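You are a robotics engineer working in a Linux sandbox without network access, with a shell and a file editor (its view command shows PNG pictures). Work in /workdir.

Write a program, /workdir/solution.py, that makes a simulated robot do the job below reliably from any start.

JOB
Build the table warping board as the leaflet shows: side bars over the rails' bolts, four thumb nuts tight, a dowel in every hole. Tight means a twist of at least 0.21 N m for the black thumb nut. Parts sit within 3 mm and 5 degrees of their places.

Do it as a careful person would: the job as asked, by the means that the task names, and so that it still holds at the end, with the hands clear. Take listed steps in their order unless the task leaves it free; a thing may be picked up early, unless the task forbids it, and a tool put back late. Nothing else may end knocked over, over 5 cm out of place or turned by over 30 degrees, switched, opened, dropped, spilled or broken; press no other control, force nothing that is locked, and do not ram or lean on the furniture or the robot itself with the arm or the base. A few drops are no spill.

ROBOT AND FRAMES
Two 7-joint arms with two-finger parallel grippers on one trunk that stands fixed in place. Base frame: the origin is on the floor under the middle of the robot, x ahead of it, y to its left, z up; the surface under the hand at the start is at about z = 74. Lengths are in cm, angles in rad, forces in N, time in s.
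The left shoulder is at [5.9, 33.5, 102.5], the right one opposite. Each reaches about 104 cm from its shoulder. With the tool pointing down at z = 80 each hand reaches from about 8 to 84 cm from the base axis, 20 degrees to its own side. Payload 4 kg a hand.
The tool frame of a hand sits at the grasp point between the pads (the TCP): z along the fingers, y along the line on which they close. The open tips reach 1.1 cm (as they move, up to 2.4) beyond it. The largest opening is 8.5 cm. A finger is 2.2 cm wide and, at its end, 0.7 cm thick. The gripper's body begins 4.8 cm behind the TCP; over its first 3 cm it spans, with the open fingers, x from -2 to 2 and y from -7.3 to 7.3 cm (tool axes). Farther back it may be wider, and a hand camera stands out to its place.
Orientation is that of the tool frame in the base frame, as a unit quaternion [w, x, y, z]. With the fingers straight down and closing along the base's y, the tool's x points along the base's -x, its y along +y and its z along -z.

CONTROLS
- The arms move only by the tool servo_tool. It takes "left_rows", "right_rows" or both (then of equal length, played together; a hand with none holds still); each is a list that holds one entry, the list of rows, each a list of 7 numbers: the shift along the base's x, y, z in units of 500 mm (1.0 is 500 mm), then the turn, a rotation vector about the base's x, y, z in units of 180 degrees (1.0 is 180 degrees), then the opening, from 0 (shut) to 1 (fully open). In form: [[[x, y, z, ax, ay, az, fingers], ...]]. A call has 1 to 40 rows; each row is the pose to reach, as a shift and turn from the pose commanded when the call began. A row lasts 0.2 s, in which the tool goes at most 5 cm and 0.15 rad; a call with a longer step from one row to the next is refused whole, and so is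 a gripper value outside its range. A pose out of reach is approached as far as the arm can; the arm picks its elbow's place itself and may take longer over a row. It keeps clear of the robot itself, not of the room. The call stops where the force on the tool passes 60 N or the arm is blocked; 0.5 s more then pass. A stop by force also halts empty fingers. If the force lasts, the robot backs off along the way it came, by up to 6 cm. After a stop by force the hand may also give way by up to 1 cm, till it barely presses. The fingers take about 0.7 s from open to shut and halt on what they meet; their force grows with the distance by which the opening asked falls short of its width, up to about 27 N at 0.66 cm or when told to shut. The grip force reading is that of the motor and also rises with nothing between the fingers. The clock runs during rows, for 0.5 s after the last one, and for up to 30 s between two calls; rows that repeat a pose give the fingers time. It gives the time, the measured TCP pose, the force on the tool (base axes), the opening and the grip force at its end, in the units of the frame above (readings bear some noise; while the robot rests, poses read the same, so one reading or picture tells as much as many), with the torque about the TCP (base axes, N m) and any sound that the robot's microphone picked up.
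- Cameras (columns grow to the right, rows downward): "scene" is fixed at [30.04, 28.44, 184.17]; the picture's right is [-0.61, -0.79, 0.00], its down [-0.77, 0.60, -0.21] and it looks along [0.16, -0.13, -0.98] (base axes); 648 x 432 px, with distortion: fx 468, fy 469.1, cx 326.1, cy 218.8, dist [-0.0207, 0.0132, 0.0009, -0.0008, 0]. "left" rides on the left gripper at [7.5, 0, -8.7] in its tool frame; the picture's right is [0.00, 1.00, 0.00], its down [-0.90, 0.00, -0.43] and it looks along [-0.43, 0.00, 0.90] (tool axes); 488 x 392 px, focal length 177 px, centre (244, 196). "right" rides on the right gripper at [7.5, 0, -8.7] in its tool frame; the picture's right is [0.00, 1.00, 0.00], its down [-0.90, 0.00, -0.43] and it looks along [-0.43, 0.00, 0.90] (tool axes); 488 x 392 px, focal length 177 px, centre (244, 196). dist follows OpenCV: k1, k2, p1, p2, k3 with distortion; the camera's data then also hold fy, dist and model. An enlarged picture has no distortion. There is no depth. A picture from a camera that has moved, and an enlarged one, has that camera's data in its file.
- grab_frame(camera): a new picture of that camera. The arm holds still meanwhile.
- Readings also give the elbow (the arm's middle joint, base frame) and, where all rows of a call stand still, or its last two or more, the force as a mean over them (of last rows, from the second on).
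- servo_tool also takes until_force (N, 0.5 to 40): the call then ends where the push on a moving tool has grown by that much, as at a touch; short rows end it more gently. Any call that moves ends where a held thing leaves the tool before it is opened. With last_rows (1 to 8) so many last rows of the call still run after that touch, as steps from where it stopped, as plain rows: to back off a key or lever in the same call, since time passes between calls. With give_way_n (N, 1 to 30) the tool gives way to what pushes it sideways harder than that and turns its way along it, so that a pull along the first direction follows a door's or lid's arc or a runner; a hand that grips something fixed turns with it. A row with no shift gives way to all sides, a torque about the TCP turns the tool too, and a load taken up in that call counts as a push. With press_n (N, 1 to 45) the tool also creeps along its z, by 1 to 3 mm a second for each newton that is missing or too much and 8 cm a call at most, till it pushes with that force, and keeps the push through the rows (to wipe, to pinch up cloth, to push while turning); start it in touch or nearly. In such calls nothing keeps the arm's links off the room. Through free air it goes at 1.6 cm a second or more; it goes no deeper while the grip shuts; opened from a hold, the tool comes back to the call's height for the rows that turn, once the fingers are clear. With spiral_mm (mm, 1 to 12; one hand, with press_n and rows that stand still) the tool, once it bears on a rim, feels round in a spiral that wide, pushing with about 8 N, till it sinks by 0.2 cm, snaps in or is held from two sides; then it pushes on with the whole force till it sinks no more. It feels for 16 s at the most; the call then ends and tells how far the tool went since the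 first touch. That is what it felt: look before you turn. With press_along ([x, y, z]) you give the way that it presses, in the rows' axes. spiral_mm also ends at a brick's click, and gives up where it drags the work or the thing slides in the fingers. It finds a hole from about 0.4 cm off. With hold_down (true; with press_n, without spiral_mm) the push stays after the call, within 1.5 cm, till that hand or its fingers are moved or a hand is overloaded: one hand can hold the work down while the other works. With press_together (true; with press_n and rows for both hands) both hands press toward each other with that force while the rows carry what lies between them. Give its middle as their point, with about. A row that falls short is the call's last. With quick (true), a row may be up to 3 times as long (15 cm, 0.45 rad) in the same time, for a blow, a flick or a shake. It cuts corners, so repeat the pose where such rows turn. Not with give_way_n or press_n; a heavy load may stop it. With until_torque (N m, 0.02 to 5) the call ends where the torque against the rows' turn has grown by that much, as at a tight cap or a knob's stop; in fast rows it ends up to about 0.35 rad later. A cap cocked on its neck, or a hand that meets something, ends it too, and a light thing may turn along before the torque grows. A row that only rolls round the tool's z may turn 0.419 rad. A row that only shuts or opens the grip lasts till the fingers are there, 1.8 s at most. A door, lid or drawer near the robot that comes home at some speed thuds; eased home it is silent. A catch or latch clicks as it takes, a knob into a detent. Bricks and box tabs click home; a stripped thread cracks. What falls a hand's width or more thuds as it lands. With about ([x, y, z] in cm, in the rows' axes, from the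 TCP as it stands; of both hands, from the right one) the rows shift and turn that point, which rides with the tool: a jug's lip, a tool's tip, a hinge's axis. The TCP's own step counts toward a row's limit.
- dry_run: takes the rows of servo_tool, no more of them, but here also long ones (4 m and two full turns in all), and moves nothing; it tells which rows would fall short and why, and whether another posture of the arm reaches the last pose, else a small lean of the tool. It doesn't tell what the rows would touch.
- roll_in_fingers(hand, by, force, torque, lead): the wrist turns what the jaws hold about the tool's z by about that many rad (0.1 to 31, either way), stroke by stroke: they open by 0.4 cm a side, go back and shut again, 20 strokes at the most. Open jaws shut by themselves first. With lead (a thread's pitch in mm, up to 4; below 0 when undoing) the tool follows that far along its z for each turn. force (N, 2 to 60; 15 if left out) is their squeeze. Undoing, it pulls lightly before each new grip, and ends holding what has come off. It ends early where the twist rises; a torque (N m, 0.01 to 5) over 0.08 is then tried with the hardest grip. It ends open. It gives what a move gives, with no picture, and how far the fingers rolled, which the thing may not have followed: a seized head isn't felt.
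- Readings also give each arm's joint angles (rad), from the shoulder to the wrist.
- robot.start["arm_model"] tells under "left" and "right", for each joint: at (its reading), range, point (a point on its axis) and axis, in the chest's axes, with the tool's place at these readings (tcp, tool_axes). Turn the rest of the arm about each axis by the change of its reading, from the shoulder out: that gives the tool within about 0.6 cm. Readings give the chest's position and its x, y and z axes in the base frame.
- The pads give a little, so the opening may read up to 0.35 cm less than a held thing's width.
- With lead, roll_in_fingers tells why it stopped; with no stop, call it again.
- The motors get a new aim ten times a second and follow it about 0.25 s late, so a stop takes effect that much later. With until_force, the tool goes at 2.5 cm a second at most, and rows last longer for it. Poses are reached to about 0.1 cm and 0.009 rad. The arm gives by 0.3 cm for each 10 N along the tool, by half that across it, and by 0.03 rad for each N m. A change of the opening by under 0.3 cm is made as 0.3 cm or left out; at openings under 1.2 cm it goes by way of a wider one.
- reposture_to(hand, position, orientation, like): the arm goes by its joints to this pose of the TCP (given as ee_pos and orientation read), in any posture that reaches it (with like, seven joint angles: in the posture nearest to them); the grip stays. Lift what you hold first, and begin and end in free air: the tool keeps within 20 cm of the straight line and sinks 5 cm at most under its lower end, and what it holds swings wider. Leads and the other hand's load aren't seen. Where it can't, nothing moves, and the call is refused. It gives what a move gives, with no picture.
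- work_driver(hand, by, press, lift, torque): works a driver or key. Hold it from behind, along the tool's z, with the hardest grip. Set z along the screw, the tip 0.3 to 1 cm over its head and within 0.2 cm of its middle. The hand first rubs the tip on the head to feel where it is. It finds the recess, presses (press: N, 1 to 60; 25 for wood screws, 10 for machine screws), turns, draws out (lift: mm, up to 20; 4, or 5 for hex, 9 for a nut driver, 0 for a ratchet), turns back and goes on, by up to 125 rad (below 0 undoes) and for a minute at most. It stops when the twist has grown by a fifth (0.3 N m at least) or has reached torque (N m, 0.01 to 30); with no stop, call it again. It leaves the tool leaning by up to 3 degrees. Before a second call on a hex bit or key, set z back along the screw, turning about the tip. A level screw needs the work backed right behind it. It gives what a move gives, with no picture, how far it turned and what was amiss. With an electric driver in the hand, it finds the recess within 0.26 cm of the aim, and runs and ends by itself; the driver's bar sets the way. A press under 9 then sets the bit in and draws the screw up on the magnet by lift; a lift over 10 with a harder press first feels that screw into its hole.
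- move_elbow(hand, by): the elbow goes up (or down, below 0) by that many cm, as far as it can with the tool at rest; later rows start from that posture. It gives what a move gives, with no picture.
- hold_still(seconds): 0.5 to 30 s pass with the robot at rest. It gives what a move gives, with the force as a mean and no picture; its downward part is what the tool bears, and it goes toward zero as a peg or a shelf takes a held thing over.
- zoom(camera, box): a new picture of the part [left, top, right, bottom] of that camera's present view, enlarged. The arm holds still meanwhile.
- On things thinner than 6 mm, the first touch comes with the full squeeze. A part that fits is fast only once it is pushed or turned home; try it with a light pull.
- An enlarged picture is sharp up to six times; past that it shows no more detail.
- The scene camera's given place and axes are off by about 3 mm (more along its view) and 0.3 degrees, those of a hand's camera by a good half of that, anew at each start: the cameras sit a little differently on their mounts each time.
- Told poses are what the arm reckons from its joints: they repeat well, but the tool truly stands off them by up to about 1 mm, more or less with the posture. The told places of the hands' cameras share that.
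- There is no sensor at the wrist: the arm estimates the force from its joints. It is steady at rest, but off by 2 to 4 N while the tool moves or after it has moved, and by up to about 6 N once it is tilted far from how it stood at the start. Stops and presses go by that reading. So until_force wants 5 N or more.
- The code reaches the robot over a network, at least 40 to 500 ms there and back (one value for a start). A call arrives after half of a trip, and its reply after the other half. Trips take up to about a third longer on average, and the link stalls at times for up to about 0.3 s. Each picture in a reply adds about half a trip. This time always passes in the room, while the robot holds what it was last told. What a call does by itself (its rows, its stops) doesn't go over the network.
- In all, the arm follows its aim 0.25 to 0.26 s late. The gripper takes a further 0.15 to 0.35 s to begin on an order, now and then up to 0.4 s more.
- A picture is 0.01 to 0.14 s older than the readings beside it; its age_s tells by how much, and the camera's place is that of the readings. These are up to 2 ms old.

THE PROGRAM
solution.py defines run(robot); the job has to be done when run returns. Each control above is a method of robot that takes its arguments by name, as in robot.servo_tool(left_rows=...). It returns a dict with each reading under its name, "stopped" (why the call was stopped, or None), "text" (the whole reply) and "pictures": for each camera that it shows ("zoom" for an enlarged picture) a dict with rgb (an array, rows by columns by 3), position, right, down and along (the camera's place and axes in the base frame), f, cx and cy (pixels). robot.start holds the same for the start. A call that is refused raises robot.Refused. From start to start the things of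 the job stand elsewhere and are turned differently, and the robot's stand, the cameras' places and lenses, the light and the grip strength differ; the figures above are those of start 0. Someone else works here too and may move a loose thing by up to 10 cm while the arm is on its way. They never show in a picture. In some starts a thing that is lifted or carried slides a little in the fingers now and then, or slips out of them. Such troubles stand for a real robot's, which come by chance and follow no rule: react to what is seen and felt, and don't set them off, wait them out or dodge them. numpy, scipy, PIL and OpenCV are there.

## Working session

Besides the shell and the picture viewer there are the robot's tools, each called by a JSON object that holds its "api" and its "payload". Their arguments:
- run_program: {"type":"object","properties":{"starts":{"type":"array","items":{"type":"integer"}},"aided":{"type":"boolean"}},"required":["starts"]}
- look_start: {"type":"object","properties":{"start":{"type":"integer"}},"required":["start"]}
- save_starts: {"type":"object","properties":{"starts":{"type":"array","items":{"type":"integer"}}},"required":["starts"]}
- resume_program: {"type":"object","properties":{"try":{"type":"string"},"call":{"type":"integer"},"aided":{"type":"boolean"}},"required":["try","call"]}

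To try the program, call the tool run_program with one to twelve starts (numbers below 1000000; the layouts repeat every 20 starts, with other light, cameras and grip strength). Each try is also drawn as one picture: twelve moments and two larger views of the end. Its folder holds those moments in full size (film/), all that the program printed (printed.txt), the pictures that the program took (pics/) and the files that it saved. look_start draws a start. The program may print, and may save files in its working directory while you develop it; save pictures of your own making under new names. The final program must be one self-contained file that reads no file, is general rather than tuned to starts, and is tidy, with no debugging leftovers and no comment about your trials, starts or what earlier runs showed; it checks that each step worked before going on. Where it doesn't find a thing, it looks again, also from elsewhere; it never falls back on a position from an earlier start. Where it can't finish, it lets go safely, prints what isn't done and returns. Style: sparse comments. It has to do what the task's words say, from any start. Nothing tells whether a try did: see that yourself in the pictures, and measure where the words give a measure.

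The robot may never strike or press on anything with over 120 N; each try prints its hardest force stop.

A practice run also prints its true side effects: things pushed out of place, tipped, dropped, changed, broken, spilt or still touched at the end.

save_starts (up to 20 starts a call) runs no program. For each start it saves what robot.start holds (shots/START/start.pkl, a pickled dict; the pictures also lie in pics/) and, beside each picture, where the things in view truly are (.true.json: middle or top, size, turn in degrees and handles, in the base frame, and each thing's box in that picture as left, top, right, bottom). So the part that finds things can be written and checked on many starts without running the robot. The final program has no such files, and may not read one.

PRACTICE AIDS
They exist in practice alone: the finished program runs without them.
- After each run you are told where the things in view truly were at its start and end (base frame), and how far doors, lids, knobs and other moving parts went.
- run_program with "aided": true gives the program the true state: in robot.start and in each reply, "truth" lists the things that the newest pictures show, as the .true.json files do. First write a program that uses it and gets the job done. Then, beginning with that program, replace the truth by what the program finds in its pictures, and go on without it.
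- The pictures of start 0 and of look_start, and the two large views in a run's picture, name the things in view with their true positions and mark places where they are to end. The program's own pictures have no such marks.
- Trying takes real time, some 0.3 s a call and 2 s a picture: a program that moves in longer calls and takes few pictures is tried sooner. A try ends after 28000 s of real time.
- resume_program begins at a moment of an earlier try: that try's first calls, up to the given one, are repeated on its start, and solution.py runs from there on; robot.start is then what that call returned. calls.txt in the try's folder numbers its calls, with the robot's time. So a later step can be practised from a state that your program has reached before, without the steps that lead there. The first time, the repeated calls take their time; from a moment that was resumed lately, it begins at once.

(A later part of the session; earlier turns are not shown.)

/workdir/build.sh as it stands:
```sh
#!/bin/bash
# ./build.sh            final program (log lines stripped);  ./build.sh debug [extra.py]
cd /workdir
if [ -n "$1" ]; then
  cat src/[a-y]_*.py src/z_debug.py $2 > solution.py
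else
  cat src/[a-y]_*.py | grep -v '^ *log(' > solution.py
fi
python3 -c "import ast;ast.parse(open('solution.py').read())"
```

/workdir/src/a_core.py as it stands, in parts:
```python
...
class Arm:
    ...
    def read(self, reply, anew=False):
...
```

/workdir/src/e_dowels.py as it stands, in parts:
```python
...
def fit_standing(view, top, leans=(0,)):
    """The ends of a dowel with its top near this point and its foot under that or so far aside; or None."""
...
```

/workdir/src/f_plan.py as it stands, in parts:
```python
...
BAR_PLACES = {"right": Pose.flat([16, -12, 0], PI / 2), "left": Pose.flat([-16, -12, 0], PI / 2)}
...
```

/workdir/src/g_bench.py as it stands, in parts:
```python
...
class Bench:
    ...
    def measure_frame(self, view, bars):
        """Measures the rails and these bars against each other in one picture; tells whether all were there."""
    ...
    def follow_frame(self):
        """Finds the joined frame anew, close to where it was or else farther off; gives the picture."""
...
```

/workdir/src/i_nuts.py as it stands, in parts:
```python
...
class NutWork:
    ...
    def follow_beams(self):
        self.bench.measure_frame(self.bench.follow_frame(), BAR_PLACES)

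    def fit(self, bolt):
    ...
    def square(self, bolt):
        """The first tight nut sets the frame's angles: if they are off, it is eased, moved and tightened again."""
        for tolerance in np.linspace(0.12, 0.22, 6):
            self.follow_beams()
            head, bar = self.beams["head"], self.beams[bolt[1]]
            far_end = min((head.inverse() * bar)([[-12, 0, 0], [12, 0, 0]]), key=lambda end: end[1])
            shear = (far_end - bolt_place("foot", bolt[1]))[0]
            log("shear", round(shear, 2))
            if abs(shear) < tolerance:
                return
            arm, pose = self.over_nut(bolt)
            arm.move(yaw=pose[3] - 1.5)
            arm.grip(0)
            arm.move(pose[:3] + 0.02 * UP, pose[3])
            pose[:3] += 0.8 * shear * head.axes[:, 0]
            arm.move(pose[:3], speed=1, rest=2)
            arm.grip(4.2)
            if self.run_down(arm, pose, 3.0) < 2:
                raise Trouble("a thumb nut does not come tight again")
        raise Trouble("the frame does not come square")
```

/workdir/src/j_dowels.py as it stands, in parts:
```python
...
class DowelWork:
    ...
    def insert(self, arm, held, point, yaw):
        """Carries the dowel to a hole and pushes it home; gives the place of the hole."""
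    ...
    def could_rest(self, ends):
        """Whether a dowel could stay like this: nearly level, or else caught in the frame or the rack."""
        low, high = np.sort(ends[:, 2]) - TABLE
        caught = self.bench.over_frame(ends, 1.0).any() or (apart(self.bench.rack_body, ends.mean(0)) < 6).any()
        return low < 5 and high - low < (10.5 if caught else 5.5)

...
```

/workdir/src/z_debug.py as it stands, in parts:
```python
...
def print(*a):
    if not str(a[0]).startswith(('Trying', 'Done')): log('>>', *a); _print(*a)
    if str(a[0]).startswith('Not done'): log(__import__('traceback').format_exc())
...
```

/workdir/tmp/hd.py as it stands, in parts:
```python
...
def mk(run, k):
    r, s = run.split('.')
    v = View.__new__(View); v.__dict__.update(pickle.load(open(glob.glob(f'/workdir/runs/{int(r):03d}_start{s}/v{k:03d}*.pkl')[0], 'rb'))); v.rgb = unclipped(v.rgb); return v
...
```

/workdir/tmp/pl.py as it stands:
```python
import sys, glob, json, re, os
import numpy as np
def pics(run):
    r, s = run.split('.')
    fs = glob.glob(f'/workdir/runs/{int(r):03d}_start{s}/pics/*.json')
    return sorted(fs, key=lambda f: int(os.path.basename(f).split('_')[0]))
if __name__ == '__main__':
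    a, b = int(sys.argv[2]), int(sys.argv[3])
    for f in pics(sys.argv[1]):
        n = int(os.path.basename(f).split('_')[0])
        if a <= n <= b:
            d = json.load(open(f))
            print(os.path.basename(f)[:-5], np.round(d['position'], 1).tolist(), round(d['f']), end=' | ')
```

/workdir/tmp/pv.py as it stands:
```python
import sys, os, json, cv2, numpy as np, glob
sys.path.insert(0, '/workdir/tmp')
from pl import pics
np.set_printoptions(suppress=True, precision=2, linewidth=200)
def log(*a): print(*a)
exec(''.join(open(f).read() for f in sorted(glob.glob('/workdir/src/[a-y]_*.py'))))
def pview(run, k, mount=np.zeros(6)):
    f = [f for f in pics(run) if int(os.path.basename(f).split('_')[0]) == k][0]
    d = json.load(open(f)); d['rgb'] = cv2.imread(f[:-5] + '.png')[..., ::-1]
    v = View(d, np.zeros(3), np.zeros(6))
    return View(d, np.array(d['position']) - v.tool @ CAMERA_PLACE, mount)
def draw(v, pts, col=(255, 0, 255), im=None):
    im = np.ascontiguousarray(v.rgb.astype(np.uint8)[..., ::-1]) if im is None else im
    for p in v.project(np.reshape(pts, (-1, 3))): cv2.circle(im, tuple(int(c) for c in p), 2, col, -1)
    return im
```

```bash
cd /workdir && cat > tmp/ln.py <<'E'
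import sys, glob, re, time
sys.path.insert(0, '/workdir/tmp')
from hd import *
import pv
for run in sys.argv[1:]:
    r, s = run.split('.')
    L = [l for l in open(f'/workdir/runs/{int(r):03d}_start{s}/log.txt') if l.startswith(('  view', 'DOWEL', 'top '))]
    for a, b, c in zip(L, L[1:], L[2:]):
        if a.startswith('DOWEL') and b.startswith('  view') and c.startswith('top'):
            top = np.array([float(x) for x in re.findall(r'-?\d+\.?\d*', a)[:3]])
            v = mk(run, int(b.split()[1])); t = time.time()
            print(run, b.split()[1], c.strip()[-5:], end=' -> ')
            fit_standing(v, top, np.linspace(-1.5, 1.5, 11))
    print(time.time() - t)
E
cd tmp && python3 ln.py 51.401 51.406 50.450 49.414 | cut -c1-100
```

```text
51.401 129  0.86 -> top [-0.12  0.03  0.  ] 0.87 lean 0.0
51.401 133  0.35 -> top [ 0.63 -0.9   0.  ] 0.34 lean 0.0
51.401 144 ] 0.9 -> top [-0.15  0.15  0.  ] 0.89 lean 0.0
51.401 148  0.91 -> top [-0.06 -0.06  0.  ] 0.9 lean 0.0
51.401 152  0.87 -> top [-0.06  0.06  0.  ] 0.88 lean 0.0
51.401 156  0.85 -> top [-0.15  0.06  0.  ] 0.85 lean 0.0
51.401 160  0.87 -> top [-0.03  0.03  0.  ] 0.86 lean 0.0
51.401 164  0.86 -> top [-0.06  0.12  0.  ] 0.86 lean 0.0
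51.401 168  0.88 -> top [-0.6  -0.84  0.  ] 0.87 lean 0.0
51.401 172  0.75 -> top [-0.51 -0.9   0.  ] 0.77 lean 0.3
51.401 176  0.27 -> top [ 0.24 -0.06  0.  ] 0.26 lean 0.0
51.401 184  0.43 -> top [-0.03  0.27  0.  ] 0.72 lean 1.5
51.401 192  0.49 -> top [-0.03  0.06  0.  ] 0.77 lean 1.2
51.401 364 ] 0.8 -> top [-0.09  0.12  0.  ] 0.81 lean 0.0
51.401 368  0.79 -> top [-0.09 -0.12  0.  ] 0.81 lean 0.0
51.401 457  0.75 -> top [0.24 0.66 0.  ] 0.73 lean 0.3
51.401 461  0.42 -> top [-0.03  0.06  0.  ] 0.73 lean 1.2
51.401 547  0.43 -> top [-0.21  0.09  0.  ] 0.74 lean 1.5
51.401 633  0.44 -> top [0.03 0.06 0.  ] 0.77 lean 1.2
0.56168532371521
51.406 137  0.92 -> top [-0.12  0.06  0.  ] 0.91 lean 0.0
51.406 141  0.91 -> top [-0.12  0.03  0.  ] 0.91 lean 0.0
51.406 145  0.06 -> top [0.33 0.12 0.  ] 0.08 lean 0.0
51.406 153  0.92 -> top [-0.21  0.18  0.  ] 0.92 lean 0.0
51.406 157  0.89 -> top [-0.21  0.09  0.  ] 0.89 lean 0.0
51.406 161  0.87 -> top [-0.12  0.06  0.  ] 0.86 lean 0.0
51.406 165  0.86 -> top [-0.18  0.15  0.  ] 0.88 lean 0.0
51.406 169  0.77 -> top [-0.18  0.    0.  ] 0.78 lean 0.3
51.406 173  0.82 -> top [-0.21  0.18  0.  ] 0.83 lean 0.0
51.406 184  0.85 -> top [-0.09  0.15  0.  ] 0.85 lean 0.0
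51.406 188  0.42 -> top [0.9  0.63 0.  ] 0.41 lean 0.0
51.406 196  0.83 -> top [-0.03  0.21  0.  ] 0.82 lean 0.0
51.406 200  0.82 -> top [-0.12  0.27  0.  ] 0.81 lean 0.0
51.406 204  0.83 -> top [-0.06  0.03  0.  ] 0.82 lean 0.0
51.406 280  0.91 -> top [ 0.03 -0.21  0.  ] 0.9 lean 0.0
0.5455641746520996
50.450 92  0.91 -> top [0.03 0.09 0.  ] 0.91 lean 0.0
50.450 96  0.92 -> top [-0.03  0.15  0.  ] 0.93 lean 0.0
50.450 100  0.86 -> top [0. 0. 0.] 0.85 lean 0.0
50.450 104 ] 0.9 -> top [-0.21  0.12  0.  ] 0.9 lean 0.0
50.450 108  0.91 -> top [-0.15  0.15  0.  ] 0.9 lean 0.0
50.450 112 ] 0.9 -> top [0.06 0.18 0.  ] 0.89 lean 0.0
50.450 140  0.93 -> top [-0.03 -0.03  0.  ] 0.93 lean 0.0
50.450 144  0.92 -> top [-0.06  0.33  0.  ] 0.92 lean 0.0
50.450 148  0.88 -> top [0.03 0.3  0.  ] 0.88 lean 0.0
50.450 152 ] 0.8 -> top [-0.15  0.12  0.  ] 0.78 lean 0.0
50.450 156  0.86 -> top [-0.15  0.    0.  ] 0.87 lean 0.0
50.450 160 ] 0.8 -> top [-0.03  0.18  0.  ] 0.8 lean 0.3
50.450 164  0.82 -> top [-0.15  0.21  0.  ] 0.82 lean 0.3
0.58563232421875
49.414 106  0.91 -> top [0.03 0.06 0.  ] 0.92 lean 0.0
49.414 110  0.92 -> top [-0.03  0.09  0.  ] 0.92 lean 0.0
49.414 114  0.88 -> top [0.06 0.09 0.  ] 0.89 lean 0.0
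49.414 139  0.93 -> top [-0.12 -0.06  0.  ] 0.92 lean 0.0
49.414 143  0.88 -> top [0.06 0.03 0.  ] 0.9 lean 0.0
49.414 147  0.84 -> top [0.   0.03 0.  ] 0.82 lean 0.0
49.414 151  0.84 -> top [-0.06 -0.06  0.  ] 0.84 lean 0.0
49.414 155  0.87 -> top [0.21 0.   0.  ] 0.86 lean 0.0
49.414 207  0.91 -> top [ 0.18 -0.27  0.  ] 0.91 lean 0.0
49.414 211  0.83 -> top [ 0.09 -0.06  0.  ] 0.82 lean 0.0
49.414 215  0.87 -> top [-0.06 -0.03  0.  ] 0.88 lean 0.0
49.414 219 ] 0.9 -> top [-0.03 -0.12  0.  ] 0.88 lean 0.0
49.414 223  0.84 -> top [ 0.03 -0.03  0.  ] 0.84 lean 0.0
49.414 227  0.84 -> top [-0.03  0.    0.  ] 0.84 lean 0.0
0.5603964328765869
```

```bash
cd /workdir && python3 - <<'E'
p='src/i_nuts.py'; s=open(p).read()
s=s.replace("        self.bench.measure_frame(self.bench.follow_frame(), BAR_PLACES)\n","        return self.bench.measure_frame(self.bench.follow_frame(), BAR_PLACES)\n")
s=s.replace("""        for tolerance in np.linspace(0.12, 0.22, 6):
            self.follow_beams()
""","""        for tolerance in np.linspace(0.12, 0.22, 6):
            if not self.follow_beams():
                continue
""")
open(p,'w').write(s)
E
cat mk; ls runs/051_start401/state*.pkl | sed -n 15,24p; cat tmp/t16.py
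```

```text
#!/bin/bash
# ./mk RUN.START CALL [patch.py] : debug build that goes on from a saved state
cd /workdir
( [ -n "$3" ] && cat $3; python3 tmp/mkstate.py $1 $2; cat tmp/res.py ) > tmp/_res.py
./build.sh d tmp/_res.py
runs/051_start401/state0603.pkl
runs/051_start401/state0625.pkl
runs/051_start401/state0648.pkl
runs/051_start401/state0669.pkl
runs/051_start401/state0685.pkl
runs/051_start401/state0701.pkl
runs/051_start401/state1055.pkl
runs/051_start401/state1077.pkl
runs/051_start401/state1272.pkl
runs/051_start401/state1293.pkl

# forced drops of everything, whole job
_rng = np.random.default_rng()
_carry = Bench.carry
_count = [0, 0, 0]
def _drop_carry(self, arm, load, routes, skip=None):
    kind = 0 if skip else 1 if arm.width > 2 else 2
    if _rng.random() > (0.25, 0.35, 0.15)[kind] or _count[kind] >= (2, 3, 4)[kind]:
        return _carry(self, arm, load, routes, skip)
    f = arm.follow
    done = [False]
    def g(poses, **k):
        if len(poses) < 4 or done[0]: return f(poses, **k)
        done[0] = True; _count[kind] += 1
        n = _rng.integers(1, len(poses) - 1)
        log('FORCED DROP', skip or ('', 'nut', 'dowel')[kind], n, len(poses))
        f(poses[:n], **k); f(poses[n:n + 4], opening=(5.0, 3.6, 2.2)[kind], **k)
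        if kind == 2: return f(poses[n + 4:] if n + 4 < len(poses) else poses[-1:], opening=0, **k)
        arm.follow([arm.aim + [0, 0, 3, 0, 0, 0]]); arm.grip(0)
        return False
    arm.follow = g
    try: _carry(self, arm, load, routes, skip)
    finally: del arm.follow
Bench.carry = _drop_carry
```

```bash
cd /workdir && ./mk 51.401 685 && tail -25 solution.py | cut -c1-150
```

```text
    f = getattr(cls, name)
    def g(self, *a):
        save_state(self.bench, step=name, args=a, **{k: getattr(self, k) for k in extra})
        return f(self, *a)
    setattr(cls, name, g)
_wrap(NutWork, 'fit_all'); _wrap(NutWork, 'fit', brought=1); _wrap(DowelWork, 'fill', filled=1, hole=1)
STATE = {'beams': {'head': ([49.200941437478356, 9.748931659050166, 73.97693548078662], [[0.0016780273035117983, 0.9999985793026975, 0.000160052992530
def run(robot):
    bench = Bench(robot); load_state(bench, STATE)
    try:
        if STATE['step'] in ('fit', 'fit_all'):
            w = NutWork(bench)
            if STATE['step'] == 'fit_all': w.fit_all()
            else:
                w.brought = set(STATE['brought']); w.threaded = set(w.brought) - {STATE['args'][0]}
                for bolt in BOLTS[BOLTS.index(STATE['args'][0]):]: attempt(lambda: w.fit(bolt), w.recover, 8)
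            print('nuts done')
        if 'NO_DOWELS' not in globals():
            d = DowelWork(bench)
            if STATE['step'] == 'fill': d.note(set(STATE['filled']))
            d.fill_all()
            print('dowels done')
    except Trouble as t:
        print('Not done', t)
    bench.let_go(); bench.left.park(); bench.right.park()
```

{"api": "resume_program", "payload": {"try": "051_start401", "call": 685, "aided": true}}

```text
start 401: the program ran to its end; ended at 1989 s after 97 calls; force stops 0; side effects: none; picture: runs/052_start401/film.png
truly, at the start (base frame, cm): head rail middle [49.5, 9.5, 75.7], turned -102.0 degrees; foot rail middle [40.9, 36.2, 76.3], turned 3.0 degrees; side bar middle [40.6, 43.2, 75.8], turned -87.0 degrees; side bar middle [46.4, 51.6, 75.8], turned 84.0 degrees; birch dowel middle [39.5, -15.7, 80.3], turned -90.0 degrees; birch dowel middle [39.5, -20.2, 80.3], turned -90.0 degrees; birch dowel middle [39.5, -24.7, 80.3], turned -90.0 degrees; birch dowel middle [39.5, -29.2, 80.3], turned -90.0 degrees; birch dowel middle [44.0, -15.7, 80.3], turned -90.0 degrees; birch dowel middle [44.0, -20.2, 80.3], turned -90.0 degrees; birch dowel middle [44.0, -24.7, 80.3], turned -90.0 degrees; birch dowel middle [44.0, -29.2, 80.3], turned -90.0 degrees; birch dowel middle [48.5, -15.7, 80.3], turned -90.0 degrees; birch dowel middle [48.5, -20.2, 80.3], turned -90.0 degrees; birch dowel middle [48.5, -24.7, 80.3], turned -90.0 degrees; birch dowel middle [48.5, -29.2, 80.3], turned -90.0 degrees
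truly, at the end (base frame, cm): head rail middle [49.2, 9.7, 75.7], turned -90.0 degrees; foot rail middle [25.3, 9.6, 75.7], turned -90.0 degrees; side bar middle [37.3, -6.3, 75.2], turned -90.0 degrees; side bar middle [37.3, 25.7, 75.2], turned 90.0 degrees; birch dowel middle [49.2, 9.6, 80.1], turned -74.0 degrees; birch dowel middle [25.3, 1.6, 80.1], turned -50.0 degrees; birch dowel middle [35.1, 25.7, 80.1], turned -41.0 degrees; birch dowel middle [39.4, -6.3, 80.1], turned -58.0 degrees; birch dowel middle [49.2, 14.6, 80.1], turned -67.0 degrees; birch dowel middle [43.9, 25.7, 80.1], turned -47.0 degrees; birch dowel middle [35.0, -6.3, 80.1], turned -63.0 degrees; birch dowel middle [30.6, -6.4, 80.1], turned -50.0 degrees; birch dowel middle [49.2, 19.6, 80.1], turned -62.0 degrees; birch dowel middle [39.5, 25.7, 80.1], turned -46.0 degrees; birch dowel middle [30.7, 25.7, 80.1], turned -35.0 degrees; birch dowel middle [43.8, -6.3, 80.1], turned -61.0 degrees
dowels done
```

```bash
cd /workdir && sed -i 's/: attempt(lambda/: bench.attempt(lambda/' tmp/res.py; W=150 ./lv 052_start401 | grep -v -E "carry|settled|STATE" | head -40
```

```text
0/4: follow 1 [37.24  9.73 73.95] -89.87 0.797
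3/10: tops [0.73 0.67 0.63]
3/10: rack 3 [[39.6, -29.4], [43.8, -23.8], [48.6, -29.4]]
3/10: DOWEL right [ 43.79 -23.77  85.8 ] [194.24   0.  ] 222.722
4/12: top [-0.03  0.3   0.  ] 0.71 lean 1.5
5/20: in hand [ 0.02 -0.02 -0.05] [-0.    0.02 -0.05] 0.92
6/24: hole [-0.12 -0.08  0.  ] 0.975
6/24: dowel down 0.124
6/24: pushed 0.124
7/31: top [-0.03 -0.09  0.  ] 0.93 lean 0.0
7/31: stands 1 1 [-0.03 -0.09  0.  ]
7/31: DOWEL right [ 39.59 -29.37  85.8 ] [186.84   0.  ] 218.808
8/33: top [-0.15 -0.06  0.  ] 0.83 lean 0.0
9/40: in hand [0.06 0.03 0.04] [-0.01  0.01  0.04] 0.91
10/44: hole [-0.09 -0.09  0.  ] 0.95
10/44: dowel down 0.045
10/44: pushed 0.045
11/51: top [-0.09 -0.06  0.  ] 0.93 lean 0.0
11/51: stands 1 1 [-0.09 -0.06 -0.  ]
11/51: DOWEL right [ 48.59 -29.37  85.8 ] [185.42   0.  ] 215.468
12/53: top [-0.18 -0.09  0.  ] 0.82 lean 0.3
13/60: in hand [0.11 0.01 0.08] [-0.02  0.01  0.08] 0.93
14/64: hole [-0.12 -0.08  0.  ] 1.0
14/64: dowel down -0.004
14/64: pushed -0.024
15/71: top [-0.03 -0.06  0.  ] 0.91 lean 0.0
15/71: stands 1 1 [-0.03 -0.06  0.  ]
18/78: top [-0.12 -0.12  0.  ] 0.84 lean 0.0
18/78: top [ 0.03 -0.09  0.  ] 0.88 lean 0.0
18/78: top [-0.03 -0.27  0.  ] 0.92 lean 0.0
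18/78: stands 3 3 [-0.03 -0.23  0.34]
18/78: top [-0.12 -0.18  0.  ] 0.85 lean 0.0
18/78: top [ 0.   -0.09  0.  ] 0.85 lean 0.0
18/78: top [-0.03 -0.21  0.  ] 0.9 lean 0.0
18/78: stands 3 3 [-0.04 -0.16  0.22]
18/78: top [-0.12 -0.24  0.  ] 0.84 lean 0.0
18/78: top [-0.03 -0.18  0.  ] 0.93 lean 0.0
18/78: top [-0.15 -0.12  0.  ] 0.74 lean 0.0
18/78: stands 3 3 [-0.1  -0.18 -0.  ]
21/84: top [-0.18 -0.06  0.  ] 0.85 lean 0.0
```

```bash
cd /workdir && (cat tmp/t17.py; cat tmp/t16.py | sed 's/(0.25, 0.35, 0.15)/(0.15, 0.25, 0.15)/') > tmp/t18.py && ./build.sh d tmp/t16.py
```

```text
(no output)
```

{"api": "run_program", "payload": {"starts": [473,533,400,499,507,498,539,535], "aided": true}}

```text
start 473: the program ran to its end; ended at 2204 s after 973 calls; force stops 0; side effects: none; picture: runs/053_start473/film.png
truly, at the start (base frame, cm): head rail middle [50.5, 11.8, 75.7], turned -91.0 degrees; foot rail middle [45.0, 42.8, 76.3], turned -4.0 degrees; side bar middle [45.6, 49.8, 75.8], turned -94.0 degrees; side bar middle [46.1, 56.7, 75.8], turned -94.0 degrees; birch dowel middle [39.5, -10.7, 80.3], turned -90.0 degrees; birch dowel middle [39.5, -15.2, 80.3], turned -90.0 degrees; birch dowel middle [39.5, -19.7, 80.3], turned -90.0 degrees; birch dowel middle [39.5, -24.2, 80.3], turned -90.0 degrees; birch dowel middle [44.0, -10.7, 80.3], turned -90.0 degrees; birch dowel middle [44.0, -15.2, 80.3], turned -90.0 degrees; birch dowel middle [44.0, -19.7, 80.3], turned -90.0 degrees; birch dowel middle [44.0, -24.2, 80.3], turned -90.0 degrees; birch dowel middle [48.5, -10.7, 80.3], turned -90.0 degrees; birch dowel middle [48.5, -15.2, 80.3], turned -90.0 degrees; birch dowel middle [48.5, -19.7, 80.3], turned -90.0 degrees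; birch dowel middle [48.5, -24.2, 80.3], turned -90.0 degrees
truly, at the end (base frame, cm): head rail middle [50.3, 14.4, 75.7], turned -92.0 degrees; foot rail middle [26.4, 15.0, 75.7], turned -92.0 degrees; side bar middle [37.9, -1.3, 75.2], turned -91.0 degrees; side bar middle [38.8, 30.7, 75.2], turned -91.0 degrees; birch dowel middle [50.2, 14.3, 80.1], turned -59.0 degrees; birch dowel middle [26.2, 7.0, 80.1], turned -56.0 degrees; birch dowel middle [40.9, 30.7, 80.1], turned -37.0 degrees; birch dowel middle [31.3, -1.2, 80.1], turned -53.0 degrees; birch dowel middle [50.4, 19.4, 80.1], turned -58.0 degrees; birch dowel middle [32.2, 30.9, 80.1], turned -44.0 degrees; birch dowel middle [45.4, 30.5, 80.1], turned 63.0 degrees; birch dowel middle [40.1, -1.4, 80.1], turned -60.0 degrees; birch dowel middle [50.5, 24.3, 80.1], turned -56.0 degrees; birch dowel middle [36.6, 30.8, 80.1], turned -46.0 degrees; birch dowel middle [35.7, -1.3, 80.1], turned -60.0 degrees; birch dowel middle [44.5, -1.5, 80.1], turned -63.0 degrees

start 533: the program ran to its end; ended at 2606 s after 1161 calls; force stops 0; side effects: none; picture: runs/053_start533/film.png
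truly, at the start (base frame, cm): head rail middle [50.5, 11.8, 75.7], turned -91.0 degrees; foot rail middle [45.0, 42.8, 76.3], turned -4.0 degrees; side bar middle [45.6, 49.8, 75.8], turned -94.0 degrees; side bar middle [46.1, 56.7, 75.8], turned -94.0 degrees; birch dowel middle [39.5, -10.7, 80.3], turned -90.0 degrees; birch dowel middle [39.5, -15.2, 80.3], turned -90.0 degrees; birch dowel middle [39.5, -19.7, 80.3], turned -90.0 degrees; birch dowel middle [39.5, -24.2, 80.3], turned -90.0 degrees; birch dowel middle [44.0, -10.7, 80.3], turned -90.0 degrees; birch dowel middle [44.0, -15.2, 80.3], turned -90.0 degrees; birch dowel middle [44.0, -19.7, 80.3], turned -90.0 degrees; birch dowel middle [44.0, -24.2, 80.3], turned -90.0 degrees; birch dowel middle [48.5, -10.7, 80.3], turned -90.0 degrees; birch dowel middle [48.5, -15.2, 80.3], turned -90.0 degrees; birch dowel middle [48.5, -19.7, 80.3], turned -90.0 degrees; birch dowel middle [48.5, -24.2, 80.3], turned -90.0 degrees
truly, at the end (base frame, cm): head rail middle [49.3, 14.3, 75.7], turned -91.0 degrees; foot rail middle [25.3, 14.7, 75.7], turned -91.0 degrees; side bar middle [37.0, -1.4, 75.2], turned -91.0 degrees; side bar middle [37.6, 30.6, 75.2], turned -91.0 degrees; birch dowel middle [49.2, 14.3, 80.1], turned -76.0 degrees; birch dowel middle [25.1, 6.6, 80.1], turned 145.0 degrees; birch dowel middle [39.7, 30.5, 80.1], turned -37.0 degrees; birch dowel middle [34.8, -1.4, 80.1], turned -57.0 degrees; birch dowel middle [49.3, 19.3, 80.1], turned 124.0 degrees; birch dowel middle [30.9, 30.6, 80.1], turned 156.0 degrees; birch dowel middle [30.4, -1.4, 80.1], turned -56.0 degrees; birch dowel middle [39.2, -1.5, 80.1], turned -60.0 degrees; birch dowel middle [49.4, 24.3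, 80.1], turned -56.0 degrees; birch dowel middle [35.4, 30.6, 80.1], turned -46.0 degrees; birch dowel middle [44.1, 30.5, 80.1], turned -43.0 degrees; birch dowel middle [43.6, -1.5, 80.1], turned -168.0 degrees

start 400: the program ran to its end; ended at 2930 s after 1308 calls; force stops 0; side effects: none; picture: runs/053_start400/film.png
truly, at the start (base frame, cm): head rail middle [59.4, 15.5, 75.7], turned -90.0 degrees; foot rail middle [48.0, 40.4, 76.3], turned -3.0 degrees; side bar middle [48.3, 47.4, 75.8], turned -93.0 degrees; side bar middle [48.7, 54.4, 75.8], turned -93.0 degrees; birch dowel middle [49.5, -10.7, 80.3], turned -90.0 degrees; birch dowel middle [49.5, -15.2, 80.3], turned -90.0 degrees; birch dowel middle [49.5, -19.7, 80.3], turned -90.0 degrees; birch dowel middle [49.5, -24.2, 80.3], turned -90.0 degrees; birch dowel middle [54.0, -10.7, 80.3], turned -90.0 degrees; birch dowel middle [54.0, -15.2, 80.3], turned -90.0 degrees; birch dowel middle [54.0, -19.7, 80.3], turned -90.0 degrees; birch dowel middle [54.0, -24.2, 80.3], turned -90.0 degrees; birch dowel middle [58.5, -10.7, 80.3], turned -90.0 degrees; birch dowel middle [58.5, -15.2, 80.3], turned -90.0 degrees; birch dowel middle [58.5, -19.7, 80.3], turned -90.0 degrees; birch dowel middle [58.5, -24.2, 80.3], turned -90.0 degrees
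truly, at the end (base frame, cm): head rail middle [59.3, 15.4, 75.7], turned -92.0 degrees; foot rail middle [35.3, 16.1, 75.7], turned -92.0 degrees; side bar middle [46.8, -0.3, 75.2], turned -91.0 degrees; side bar middle [47.7, 31.8, 75.2], turned -92.0 degrees; birch dowel middle [59.2, 15.4, 80.1], turned -54.0 degrees; birch dowel middle [35.1, 8.0, 80.1], turned 124.0 degrees; birch dowel middle [49.9, 31.8, 80.1], turned 63.0 degrees; birch dowel middle [40.1, -0.1, 80.1], turned -57.0 degrees; birch dowel middle [59.4, 20.4, 80.1], turned -61.0 degrees; birch dowel middle [41.1, 32.0, 80.1], turned -46.0 degrees; birch dowel middle [54.3, 31.6, 80.1], turned -43.0 degrees; birch dowel middle [48.9, -0.4, 80.1], turned -62.0 degrees; birch dowel middle [59.5, 25.4, 80.1], turned -58.0 degrees; birch dowel middle [45.5, 31.9, 80.1], turned -49.0 degrees; birch dowel middle [44.5, -0.3, 80.1], turned -63.0 degrees; birch dowel middle [53.3, -0.5, 80.1], turned -64.0 degrees

start 499: the program ran to its end; ended at 1835 s after 778 calls; force stops 0; side effects: none; picture: runs/053_start499/film.png
truly, at the start (base frame, cm): head rail middle [48.2, 20.0, 75.7], turned 88.0 degrees; foot rail middle [46.5, 46.1, 76.3], turned 178.0 degrees; side bar middle [45.4, 53.9, 75.8], turned -90.0 degrees; side bar middle [40.0, 63.3, 75.8], turned 87.0 degrees; birch dowel middle [39.5, -5.8, 80.3], turned -90.0 degrees; birch dowel middle [39.5, -10.3, 80.3], turned -90.0 degrees; birch dowel middle [39.5, -14.8, 80.3], turned -90.0 degrees; birch dowel middle [39.5, -19.3, 80.3], turned -90.0 degrees; birch dowel middle [44.0, -5.8, 80.3], turned -90.0 degrees; birch dowel middle [44.0, -10.3, 80.3], turned -90.0 degrees; birch dowel middle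 [44.0, -14.8, 80.3], turned -90.0 degrees; birch dowel middle [44.0, -19.3, 80.3], turned -90.0 degrees; birch dowel middle [48.5, -5.8, 80.3], turned -90.0 degrees; birch dowel middle [48.5, -10.3, 80.3], turned -90.0 degrees; birch dowel middle [48.5, -14.8, 80.3], turned -90.0 degrees; birch dowel middle [48.5, -19.3, 80.3], turned -90.0 degrees
truly, at the end (base frame, cm): head rail middle [54.5, 19.8, 75.7], turned -91.0 degrees; foot rail middle [30.6, 20.0, 75.7], turned -91.0 degrees; side bar middle [42.4, 4.0, 75.2], turned -91.0 degrees; side bar middle [42.7, 35.9, 75.2], turned 89.0 degrees; birch dowel middle [54.5, 19.7, 80.1], turned -56.0 degrees; birch dowel middle [30.5, 12.0, 80.1], turned -62.0 degrees; birch dowel middle [40.5, 35.9, 80.1], turned -31.0 degrees; birch dowel middle [40.2, 4.0, 80.1], turned -65.0 degrees; birch dowel middle [54.5, 24.8, 80.1], turned -55.0 degrees; birch dowel middle [44.9, 35.9, 80.1], turned -37.0 degrees; birch dowel middle [36.1, 36.0, 80.1], turned -33.0 degrees; birch dowel middle [44.6, 3.9, 80.1], turned -67.0 degrees; birch dowel middle [54.6, 29.8, 80.1], turned -53.0 degrees; birch dowel middle [49.3, 35.9, 80.1], turned -31.0 degrees; birch dowel middle [35.8, 4.0, 80.1], turned -62.0 degrees; birch dowel middle [49.0, 3.9, 80.1], turned -67.0 degrees

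start 507: the program ran to its end; ended at 2771 s after 1333 calls; force stops 0; side effects: none; picture: runs/053_start507/film.png
truly, at the start (base frame, cm): head rail middle [52.0, 11.8, 75.7], turned -121.0 degrees; foot rail middle [45.2, 35.9, 76.3], turned -3.0 degrees; side bar middle [45.5, 42.9, 75.8], turned -93.0 degrees; side bar middle [45.2, 52.8, 75.8], turned 95.0 degrees; birch dowel middle [44.5, -15.7, 80.3], turned -90.0 degrees; birch dowel middle [44.5, -20.2, 80.3], turned -90.0 degrees; birch dowel middle [44.5, -24.7, 80.3], turned -90.0 degrees; birch dowel middle [44.5, -29.2, 80.3], turned -90.0 degrees; birch dowel middle [49.0, -15.7, 80.3], turned -90.0 degrees; birch dowel middle [49.0, -20.2, 80.3], turned -90.0 degrees; birch dowel middle [49.0, -24.7, 80.3], turned -90.0 degrees; birch dowel middle [49.0, -29.2, 80.3], turned -90.0 degrees; birch dowel middle [53.5, -15.7, 80.3], turned -90.0 degrees; birch dowel middle [53.5, -20.2, 80.3], turned -90.0 degrees; birch dowel middle [53.5, -24.7, 80.3], turned -90.0 degrees; birch dowel middle [53.5, -29.2, 80.3], turned -90.0 degrees
truly, at the end (base frame, cm): head rail middle [52.2, 10.8, 75.7], turned -91.0 degrees; foot rail middle [28.3, 11.3, 75.7], turned -91.0 degrees; side bar middle [39.9, -4.9, 75.2], turned -91.0 degrees; side bar middle [40.6, 27.0, 75.2], turned 89.0 degrees; birch dowel middle [52.2, 10.8, 80.1], turned 119.0 degrees; birch dowel middle [28.1, 3.3, 80.1], turned -50.0 degrees; birch dowel middle [42.8, 27.0, 80.1], turned 100.0 degrees; birch dowel middle [33.3, -4.8, 80.1], turned -50.0 degrees; birch dowel middle [52.3, 15.8, 80.1], turned -65.0 degrees; birch dowel middle [34.0, 27.1, 80.1], turned -41.0 degrees; birch dowel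 middle [46.5, -5.0, 80.1], turned 103.0 degrees; birch dowel middle [37.7, -4.8, 80.1], turned -54.0 degrees; birch dowel middle [52.4, 20.8, 80.1], turned 82.0 degrees; birch dowel middle [38.4, 27.1, 80.1], turned -43.0 degrees; birch dowel middle [47.2, 26.9, 80.1], turned -45.0 degrees; birch dowel middle [42.1, -4.9, 80.1], turned -59.0 degrees

start 498: the program crashed; ended at 3578 s after 1700 calls; force stops 0; side effects: none; picture: runs/053_start498/film.png
truly, at the start (base frame, cm): head rail middle [60.0, 27.5, 75.7], turned -83.0 degrees; foot rail middle [57.0, 53.5, 76.3], turned 2.0 degrees; side bar middle [56.7, 60.5, 75.8], turned -88.0 degrees; side bar middle [56.5, 67.5, 75.8], turned -88.0 degrees; birch dowel middle [51.2, -0.9, 80.3], turned -89.0 degrees; birch dowel middle [51.2, -5.4, 80.3], turned -89.0 degrees; birch dowel middle [51.2, -9.9, 80.3], turned -89.0 degrees; birch dowel middle [51.3, -14.4, 80.3], turned -89.0 degrees; birch dowel middle [55.7, -0.9, 80.3], turned -89.0 degrees; birch dowel middle [55.7, -5.4, 80.3], turned -89.0 degrees; birch dowel middle [55.7, -9.9, 80.3], turned -89.0 degrees; birch dowel middle [55.8, -14.4, 80.3], turned -89.0 degrees; birch dowel middle [60.2, -0.8, 80.3], turned -89.0 degrees; birch dowel middle [60.2, -5.3, 80.3], turned -89.0 degrees; birch dowel middle [60.2, -9.8, 80.3], turned -89.0 degrees; birch dowel middle [60.3, -14.3, 80.3], turned -89.0 degrees
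truly, at the end (base frame, cm): head rail middle [60.2, 27.2, 75.7], turned -86.0 degrees; foot rail middle [36.3, 25.6, 75.7], turned -86.0 degrees; side bar middle [49.3, 10.5, 75.2], turned -86.0 degrees; side bar middle [47.2, 42.4, 75.2], turned -86.0 degrees; birch dowel middle [59.8, 32.2, 80.1], turned -53.0 degrees; birch dowel middle [36.8, 17.6, 80.1], turned -62.0 degrees; birch dowel middle [49.3, 42.5, 80.1], turned -104.0 degrees; birch dowel middle [40.6, 41.9, 80.1], turned -28.0 degrees; birch dowel middle [59.5, 37.1, 80.1], turned -51.0 degrees; birch dowel middle [53.7, 42.8, 80.1], turned -40.0 degrees; birch dowel middle [45.0, 42.2, 80.1], turned -36.0 degrees; birch dowel middle [51.5, 10.6, 80.1], turned -50.0 degrees; birch dowel middle [62.2, 38.0, 76.7], turned -108.0 degrees; birch dowel middle [60.2, 27.1, 80.1], turned 149.0 degrees; birch dowel middle [55.9, 10.9, 80.1], turned -72.0 degrees; birch dowel middle [47.1, 10.3, 80.1], turned -61.0 degrees
call cap

start 539: the program ran to its end; ended at 2752 s after 1169 calls; force stops 0; side effects: none; picture: runs/053_start539/film.png
truly, at the start (base frame, cm): head rail middle [48.2, 20.1, 75.7], turned 88.0 degrees; foot rail middle [46.4, 46.1, 76.3], turned 178.0 degrees; side bar middle [45.4, 53.9, 75.8], turned -90.0 degrees; side bar middle [40.0, 63.4, 75.8], turned 87.0 degrees; birch dowel middle [39.5, -5.7, 80.3], turned -90.0 degrees; birch dowel middle [39.5, -10.2, 80.3], turned -90.0 degrees; birch dowel middle [39.5, -14.7, 80.3], turned -90.0 degrees; birch dowel middle [39.5, -19.2, 80.3], turned -90.0 degrees; birch dowel middle [44.0, -5.7, 80.3], turned -90.0 degrees; birch dowel middle [44.0, -10.2, 80.3], turned -90.0 degrees; birch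 dowel middle [44.0, -14.7, 80.3], turned -90.0 degrees; birch dowel middle [44.0, -19.2, 80.3], turned -90.0 degrees; birch dowel middle [48.5, -5.7, 80.3], turned -90.0 degrees; birch dowel middle [48.5, -10.2, 80.3], turned -90.0 degrees; birch dowel middle [48.5, -14.7, 80.3], turned -90.0 degrees; birch dowel middle [48.5, -19.2, 80.3], turned -90.0 degrees
truly, at the end (base frame, cm): head rail middle [54.5, 21.2, 75.7], turned -90.0 degrees; foot rail middle [30.5, 21.1, 75.7], turned -90.0 degrees; side bar middle [42.5, 5.2, 75.2], turned -90.0 degrees; side bar middle [42.5, 37.2, 75.2], turned 90.0 degrees; birch dowel middle [54.5, 21.2, 80.1], turned -54.0 degrees; birch dowel middle [30.5, 13.1, 80.1], turned -62.0 degrees; birch dowel middle [40.3, 37.2, 80.1], turned -29.0 degrees; birch dowel middle [40.3, 5.2, 80.1], turned -75.0 degrees; birch dowel middle [54.5, 26.2, 80.1], turned -52.0 degrees; birch dowel middle [44.7, 37.2, 80.1], turned -35.0 degrees; birch dowel middle [35.9, 37.2, 80.1], turned -31.0 degrees; birch dowel middle [44.7, 5.2, 80.1], turned -65.0 degrees; birch dowel middle [54.5, 31.1, 80.1], turned -51.0 degrees; birch dowel middle [49.1, 37.2, 80.1], turned 172.0 degrees; birch dowel middle [49.1, 5.2, 80.1], turned -72.0 degrees; birch dowel middle [35.9, 5.2, 80.1], turned -56.0 degrees

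start 535: the program ran to its end; ended at 2239 s after 1041 calls; force stops 0; side effects: none; picture: runs/053_start535/film.png
truly, at the start (base frame, cm): head rail middle [49.1, 22.1, 75.7], turned -93.0 degrees; foot rail middle [44.7, 49.0, 76.3], turned 2.0 degrees; side bar middle [44.4, 56.0, 75.8], turned -88.0 degrees; side bar middle [44.2, 63.0, 75.8], turned -88.0 degrees; birch dowel middle [39.5, -5.7, 80.3], turned -90.0 degrees; birch dowel middle [39.5, -10.2, 80.3], turned -90.0 degrees; birch dowel middle [39.5, -14.7, 80.3], turned -90.0 degrees; birch dowel middle [39.5, -19.2, 80.3], turned -90.0 degrees; birch dowel middle [44.0, -5.7, 80.3], turned -90.0 degrees; birch dowel middle [44.0, -10.2, 80.3], turned -90.0 degrees; birch dowel middle [44.0, -14.7, 80.3], turned -90.0 degrees; birch dowel middle [44.0, -19.2, 80.3], turned -90.0 degrees; birch dowel middle [48.5, -5.7, 80.3], turned -90.0 degrees; birch dowel middle [48.5, -10.2, 80.3], turned -90.0 degrees; birch dowel middle [48.5, -14.7, 80.3], turned -90.0 degrees; birch dowel middle [48.5, -19.2, 80.3], turned -90.0 degrees
truly, at the end (base frame, cm): head rail middle [54.0, 22.5, 75.7], turned -91.0 degrees; foot rail middle [30.0, 22.6, 75.7], turned -90.0 degrees; side bar middle [41.9, 6.6, 75.2], turned -90.0 degrees; side bar middle [42.1, 38.5, 75.2], turned -90.0 degrees; birch dowel middle [53.9, 22.5, 80.1], turned -147.0 degrees; birch dowel middle [30.0, 14.6, 80.1], turned -61.0 degrees; birch dowel middle [35.3, 6.6, 80.1], turned -66.0 degrees; birch dowel middle [39.7, 6.6, 80.1], turned -63.0 degrees; birch dowel middle [54.0, 27.5, 80.1], turned -122.0 degrees; birch dowel middle [35.5, 38.6, 80.1], turned -31.0 degrees; birch dowel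 middle [48.7, 38.5, 80.1], turned -31.0 degrees; birch dowel middle [44.1, 6.5, 80.1], turned -64.0 degrees; birch dowel middle [54.0, 32.5, 80.1], turned -49.0 degrees; birch dowel middle [39.9, 38.5, 80.1], turned -12.0 degrees; birch dowel middle [44.3, 38.5, 80.1], turned -34.0 degrees; birch dowel middle [48.5, 6.5, 80.1], turned -64.0 degrees
```

```bash
cd /workdir; W=150 ./lv 053_start498 | grep -E "FORCED|TROUBLE|fallen|to stand|to lie|drag|lies|set down|>>" | cut -c1-170 | sed -n 1,80p
```

```text
106/432: FORCED DROP dowel 2 4
106/432: TROUBLE the load is not in the fingers
119/465: fallen? [np.float32(0.05), np.float32(0.03), np.float32(0.01), np.float32(0.0)]
122/471: fallen? [np.float32(0.15), np.float32(0.05), np.float32(0.02), np.float32(0.01)]
125/477: fallen [70.38 29.98 74.71] [67.37 40.15 77.61] [0.27 0.5  0.7 ]
128/483: fallen? [np.float32(0.37), np.float32(0.07), np.float32(0.01)]
131/489: fallen [56.48 36.55 78.07] [66.92 38.99 75.6 ] [1. 1. 0.]
134/495: fallen? [np.float32(0.12), np.float32(0.1), np.float32(0.09), np.float32(0.07)]
137/501: fallen? [np.float32(0.04), np.float32(0.04), np.float32(0.03), np.float32(0.02)]
140/507: fallen? []
143/513: fallen? [np.float32(0.04), np.float32(0.03), np.float32(0.02), np.float32(0.01)]
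146/520: fallen? []
149/527: fallen? [np.float32(0.21), np.float32(0.19), np.float32(0.17), np.float32(0.17)]
152/533: fallen [49.44 -1.69 76.35] [51.86 -6.13 86.12] [0.42 0.38 0.59]
155/539: fallen [ 54.49 -10.21  86.05] [49.31 -8.12 76.57] [0.08 0.66 0.77]
158/545: fallen? [np.float32(0.03), np.float32(0.02), np.float32(0.02), np.float32(0.02)]
161/551: fallen? [np.float32(0.24), np.float32(0.09), np.float32(0.04), np.float32(0.04)]
164/557: fallen [ 49.59 -16.54  76.1 ] [49.48 -5.54 76.12] [0.59 0.57 0.8 ]
167/563: fallen? [np.float32(0.01)]
179/637: FORCED DROP dowel 1 4
179/637: TROUBLE the load is not in the fingers
195/676: fallen? [np.float32(1.0), np.float32(0.19), np.float32(0.11), np.float32(0.07)]
198/682: fallen [53.21 28.66 76.95] [64.16 29.77 76.94] [0.96 1.   1.  ]
201/688: fallen [53.24 28.65 76.92] [64.18 29.76 76.98] [0.94 1.   1.  ]
201/688: to lie left 2.8 [55.87 28.92 78.66  3.24  0.3   0.  ] [48.51 23.71 76.2   4.78  0.29  0.  ]
202/690: lies [-0.05 -0.06 -0.06] [-0.04 -0.08 -0.04] [0.97 1.   1.  ]
202/690: FORCED DROP dowel 1 16
202/690: TROUBLE the load is not in the fingers
218/733: fallen? [np.float32(0.62), np.float32(0.09), np.float32(0.09), np.float32(0.02)]
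221/739: fallen [50.54 28.16 74.41] [60.52 31.22 77.88] [0.94 1.   0.4 ]
224/745: fallen [50.52 28.13 74.38] [60.5  31.21 77.83] [0.93 1.   0.42]
224/745: to lie left 2.8 [55.07 29.54 77.97  3.44  0.3   0.  ] [48.34 26.73 76.3   4.78 -0.02  0.  ]
225/747: lies [-0.06 -0.08 -0.05] [-0.04 -0.08 -0.11] [1.   0.06 1.  ]
225/747: set down 0.113
228/764: fallen [48.29 32.16 74.66] [49.   21.19 74.43] [1. 1. 1.]
228/764: to stand left 2.8 [48.95 21.91 76.56  4.78  0.65  0.  ] [49.18 24.65 84.23  1.98 -0.94  0.  ]
229/766: lies [ 0.09  0.02 -0.05] [ 0.11  0.02 -0.01] [1. 1. 1.]
229/766: TROUBLE the load is not in the fingers
245/807: fallen? [np.float32(1.0), np.float32(0.05), np.float32(0.04), np.float32(0.03)]
248/813: fallen [49.22 20.82 74.41] [48.86 31.81 74.68] [1. 1. 1.]
251/819: fallen [49.23 20.82 74.42] [48.87 31.81 74.65] [1. 1. 1.]
251/819: to stand left 2.8 [49.17 22.55 76.57  4.75  0.65  0.  ] [49.14 24.61 83.23  1.98 -0.94  0.  ]
252/821: lies [ 0.05  0.03 -0.06] [ 0.07  0.03 -0.02] [1. 1. 1.]
252/821: set down 0.062
266/912: FORCED DROP dowel 1 4
266/912: TROUBLE the load is not in the fingers
282/951: fallen? [np.float32(1.0), np.float32(0.21), np.float32(0.05), np.float32(0.04)]
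285/957: fallen [48.9  36.34 76.83] [47.99 47.3  77.04] [1. 1. 1.]
288/963: fallen [48.93 36.32 76.84] [48.01 47.28 77.01] [1. 1. 1.]
288/963: to stand left 2.8 [48.86 37.05 78.55  4.8   0.65  0.  ] [48.96 25.   84.24  1.98 -0.94  0.  ]
289/965: lies [ 0.08  0.09 -0.02] [ 0.1   0.09 -0.  ] [1. 1. 1.]
289/965: set down -0.043
313/1106: TROUBLE no dowel can be brought to a hole
326/1137: fallen? [np.float32(0.08), np.float32(0.03), np.float32(0.01), np.float32(0.0)]
329/1143: fallen? [np.float32(0.03), np.float32(0.02), np.float32(0.01), np.float32(0.01)]
332/1149: fallen? [np.float32(0.25), np.float32(0.09), np.float32(0.08), np.float32(0.08)]
335/1155: fallen [67.   36.58 74.39] [57.47 39.6  78.97] [0.9  0.21 1.  ]
338/1161: fallen? [np.float32(0.02)]
341/1168: fallen? [np.float32(0.01)]
344/1174: fallen? [np.float32(0.0), np.float32(0.0)]
347/1180: fallen? [np.float32(0.01), np.float32(0.0)]
350/1189: fallen? [np.float32(0.4), np.float32(0.06), np.float32(0.04), np.float32(0.03)]
353/1195: fallen [67.   36.52 74.38] [57.45 39.54 78.94] [0.89 0.2  1.  ]
356/1201: fallen? [np.float32(0.19), np.float32(0.08), np.float32(0.07), np.float32(0.05)]
359/1207: fallen [67.   36.52 74.39] [57.46 39.54 78.97] [0.92 0.2  1.  ]
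362/1213: fallen? [np.float32(0.05), np.float32(0.03), np.float32(0.02), np.float32(0.01)]
365/1220: fallen? [np.float32(0.01)]
368/1227: fallen? [np.float32(0.03), np.float32(0.02), np.float32(0.02), np.float32(0.01)]
393/1282: TROUBLE the dowel is not where it was
406/1312: fallen? [np.float32(0.02), np.float32(0.0)]
409/1318: fallen? [np.float32(0.01)]
412/1324: fallen? [np.float32(0.0), np.float32(0.0)]
415/1330: fallen? [np.float32(0.01)]
418/1336: fallen? [np.float32(0.01), np.float32(0.0)]
421/1343: fallen? [np.float32(0.02)]
424/1349: fallen? [np.float32(0.03), np.float32(0.03), np.float32(0.02), np.float32(0.01)]
427/1355: fallen? [np.float32(0.27), np.float32(0.09), np.float32(0.08), np.float32(0.06)]
430/1361: fallen [66.98 36.57 74.35] [57.44 39.6  78.91] [0.9 0.2 1. ]
433/1367: fallen? [np.float32(0.34), np.float32(0.09), np.float32(0.06), np.float32(0.05)]
436/1373: fallen [66.99 36.56 74.41] [57.52 39.57 79.12] [0.89 0.21 1.  ]
```

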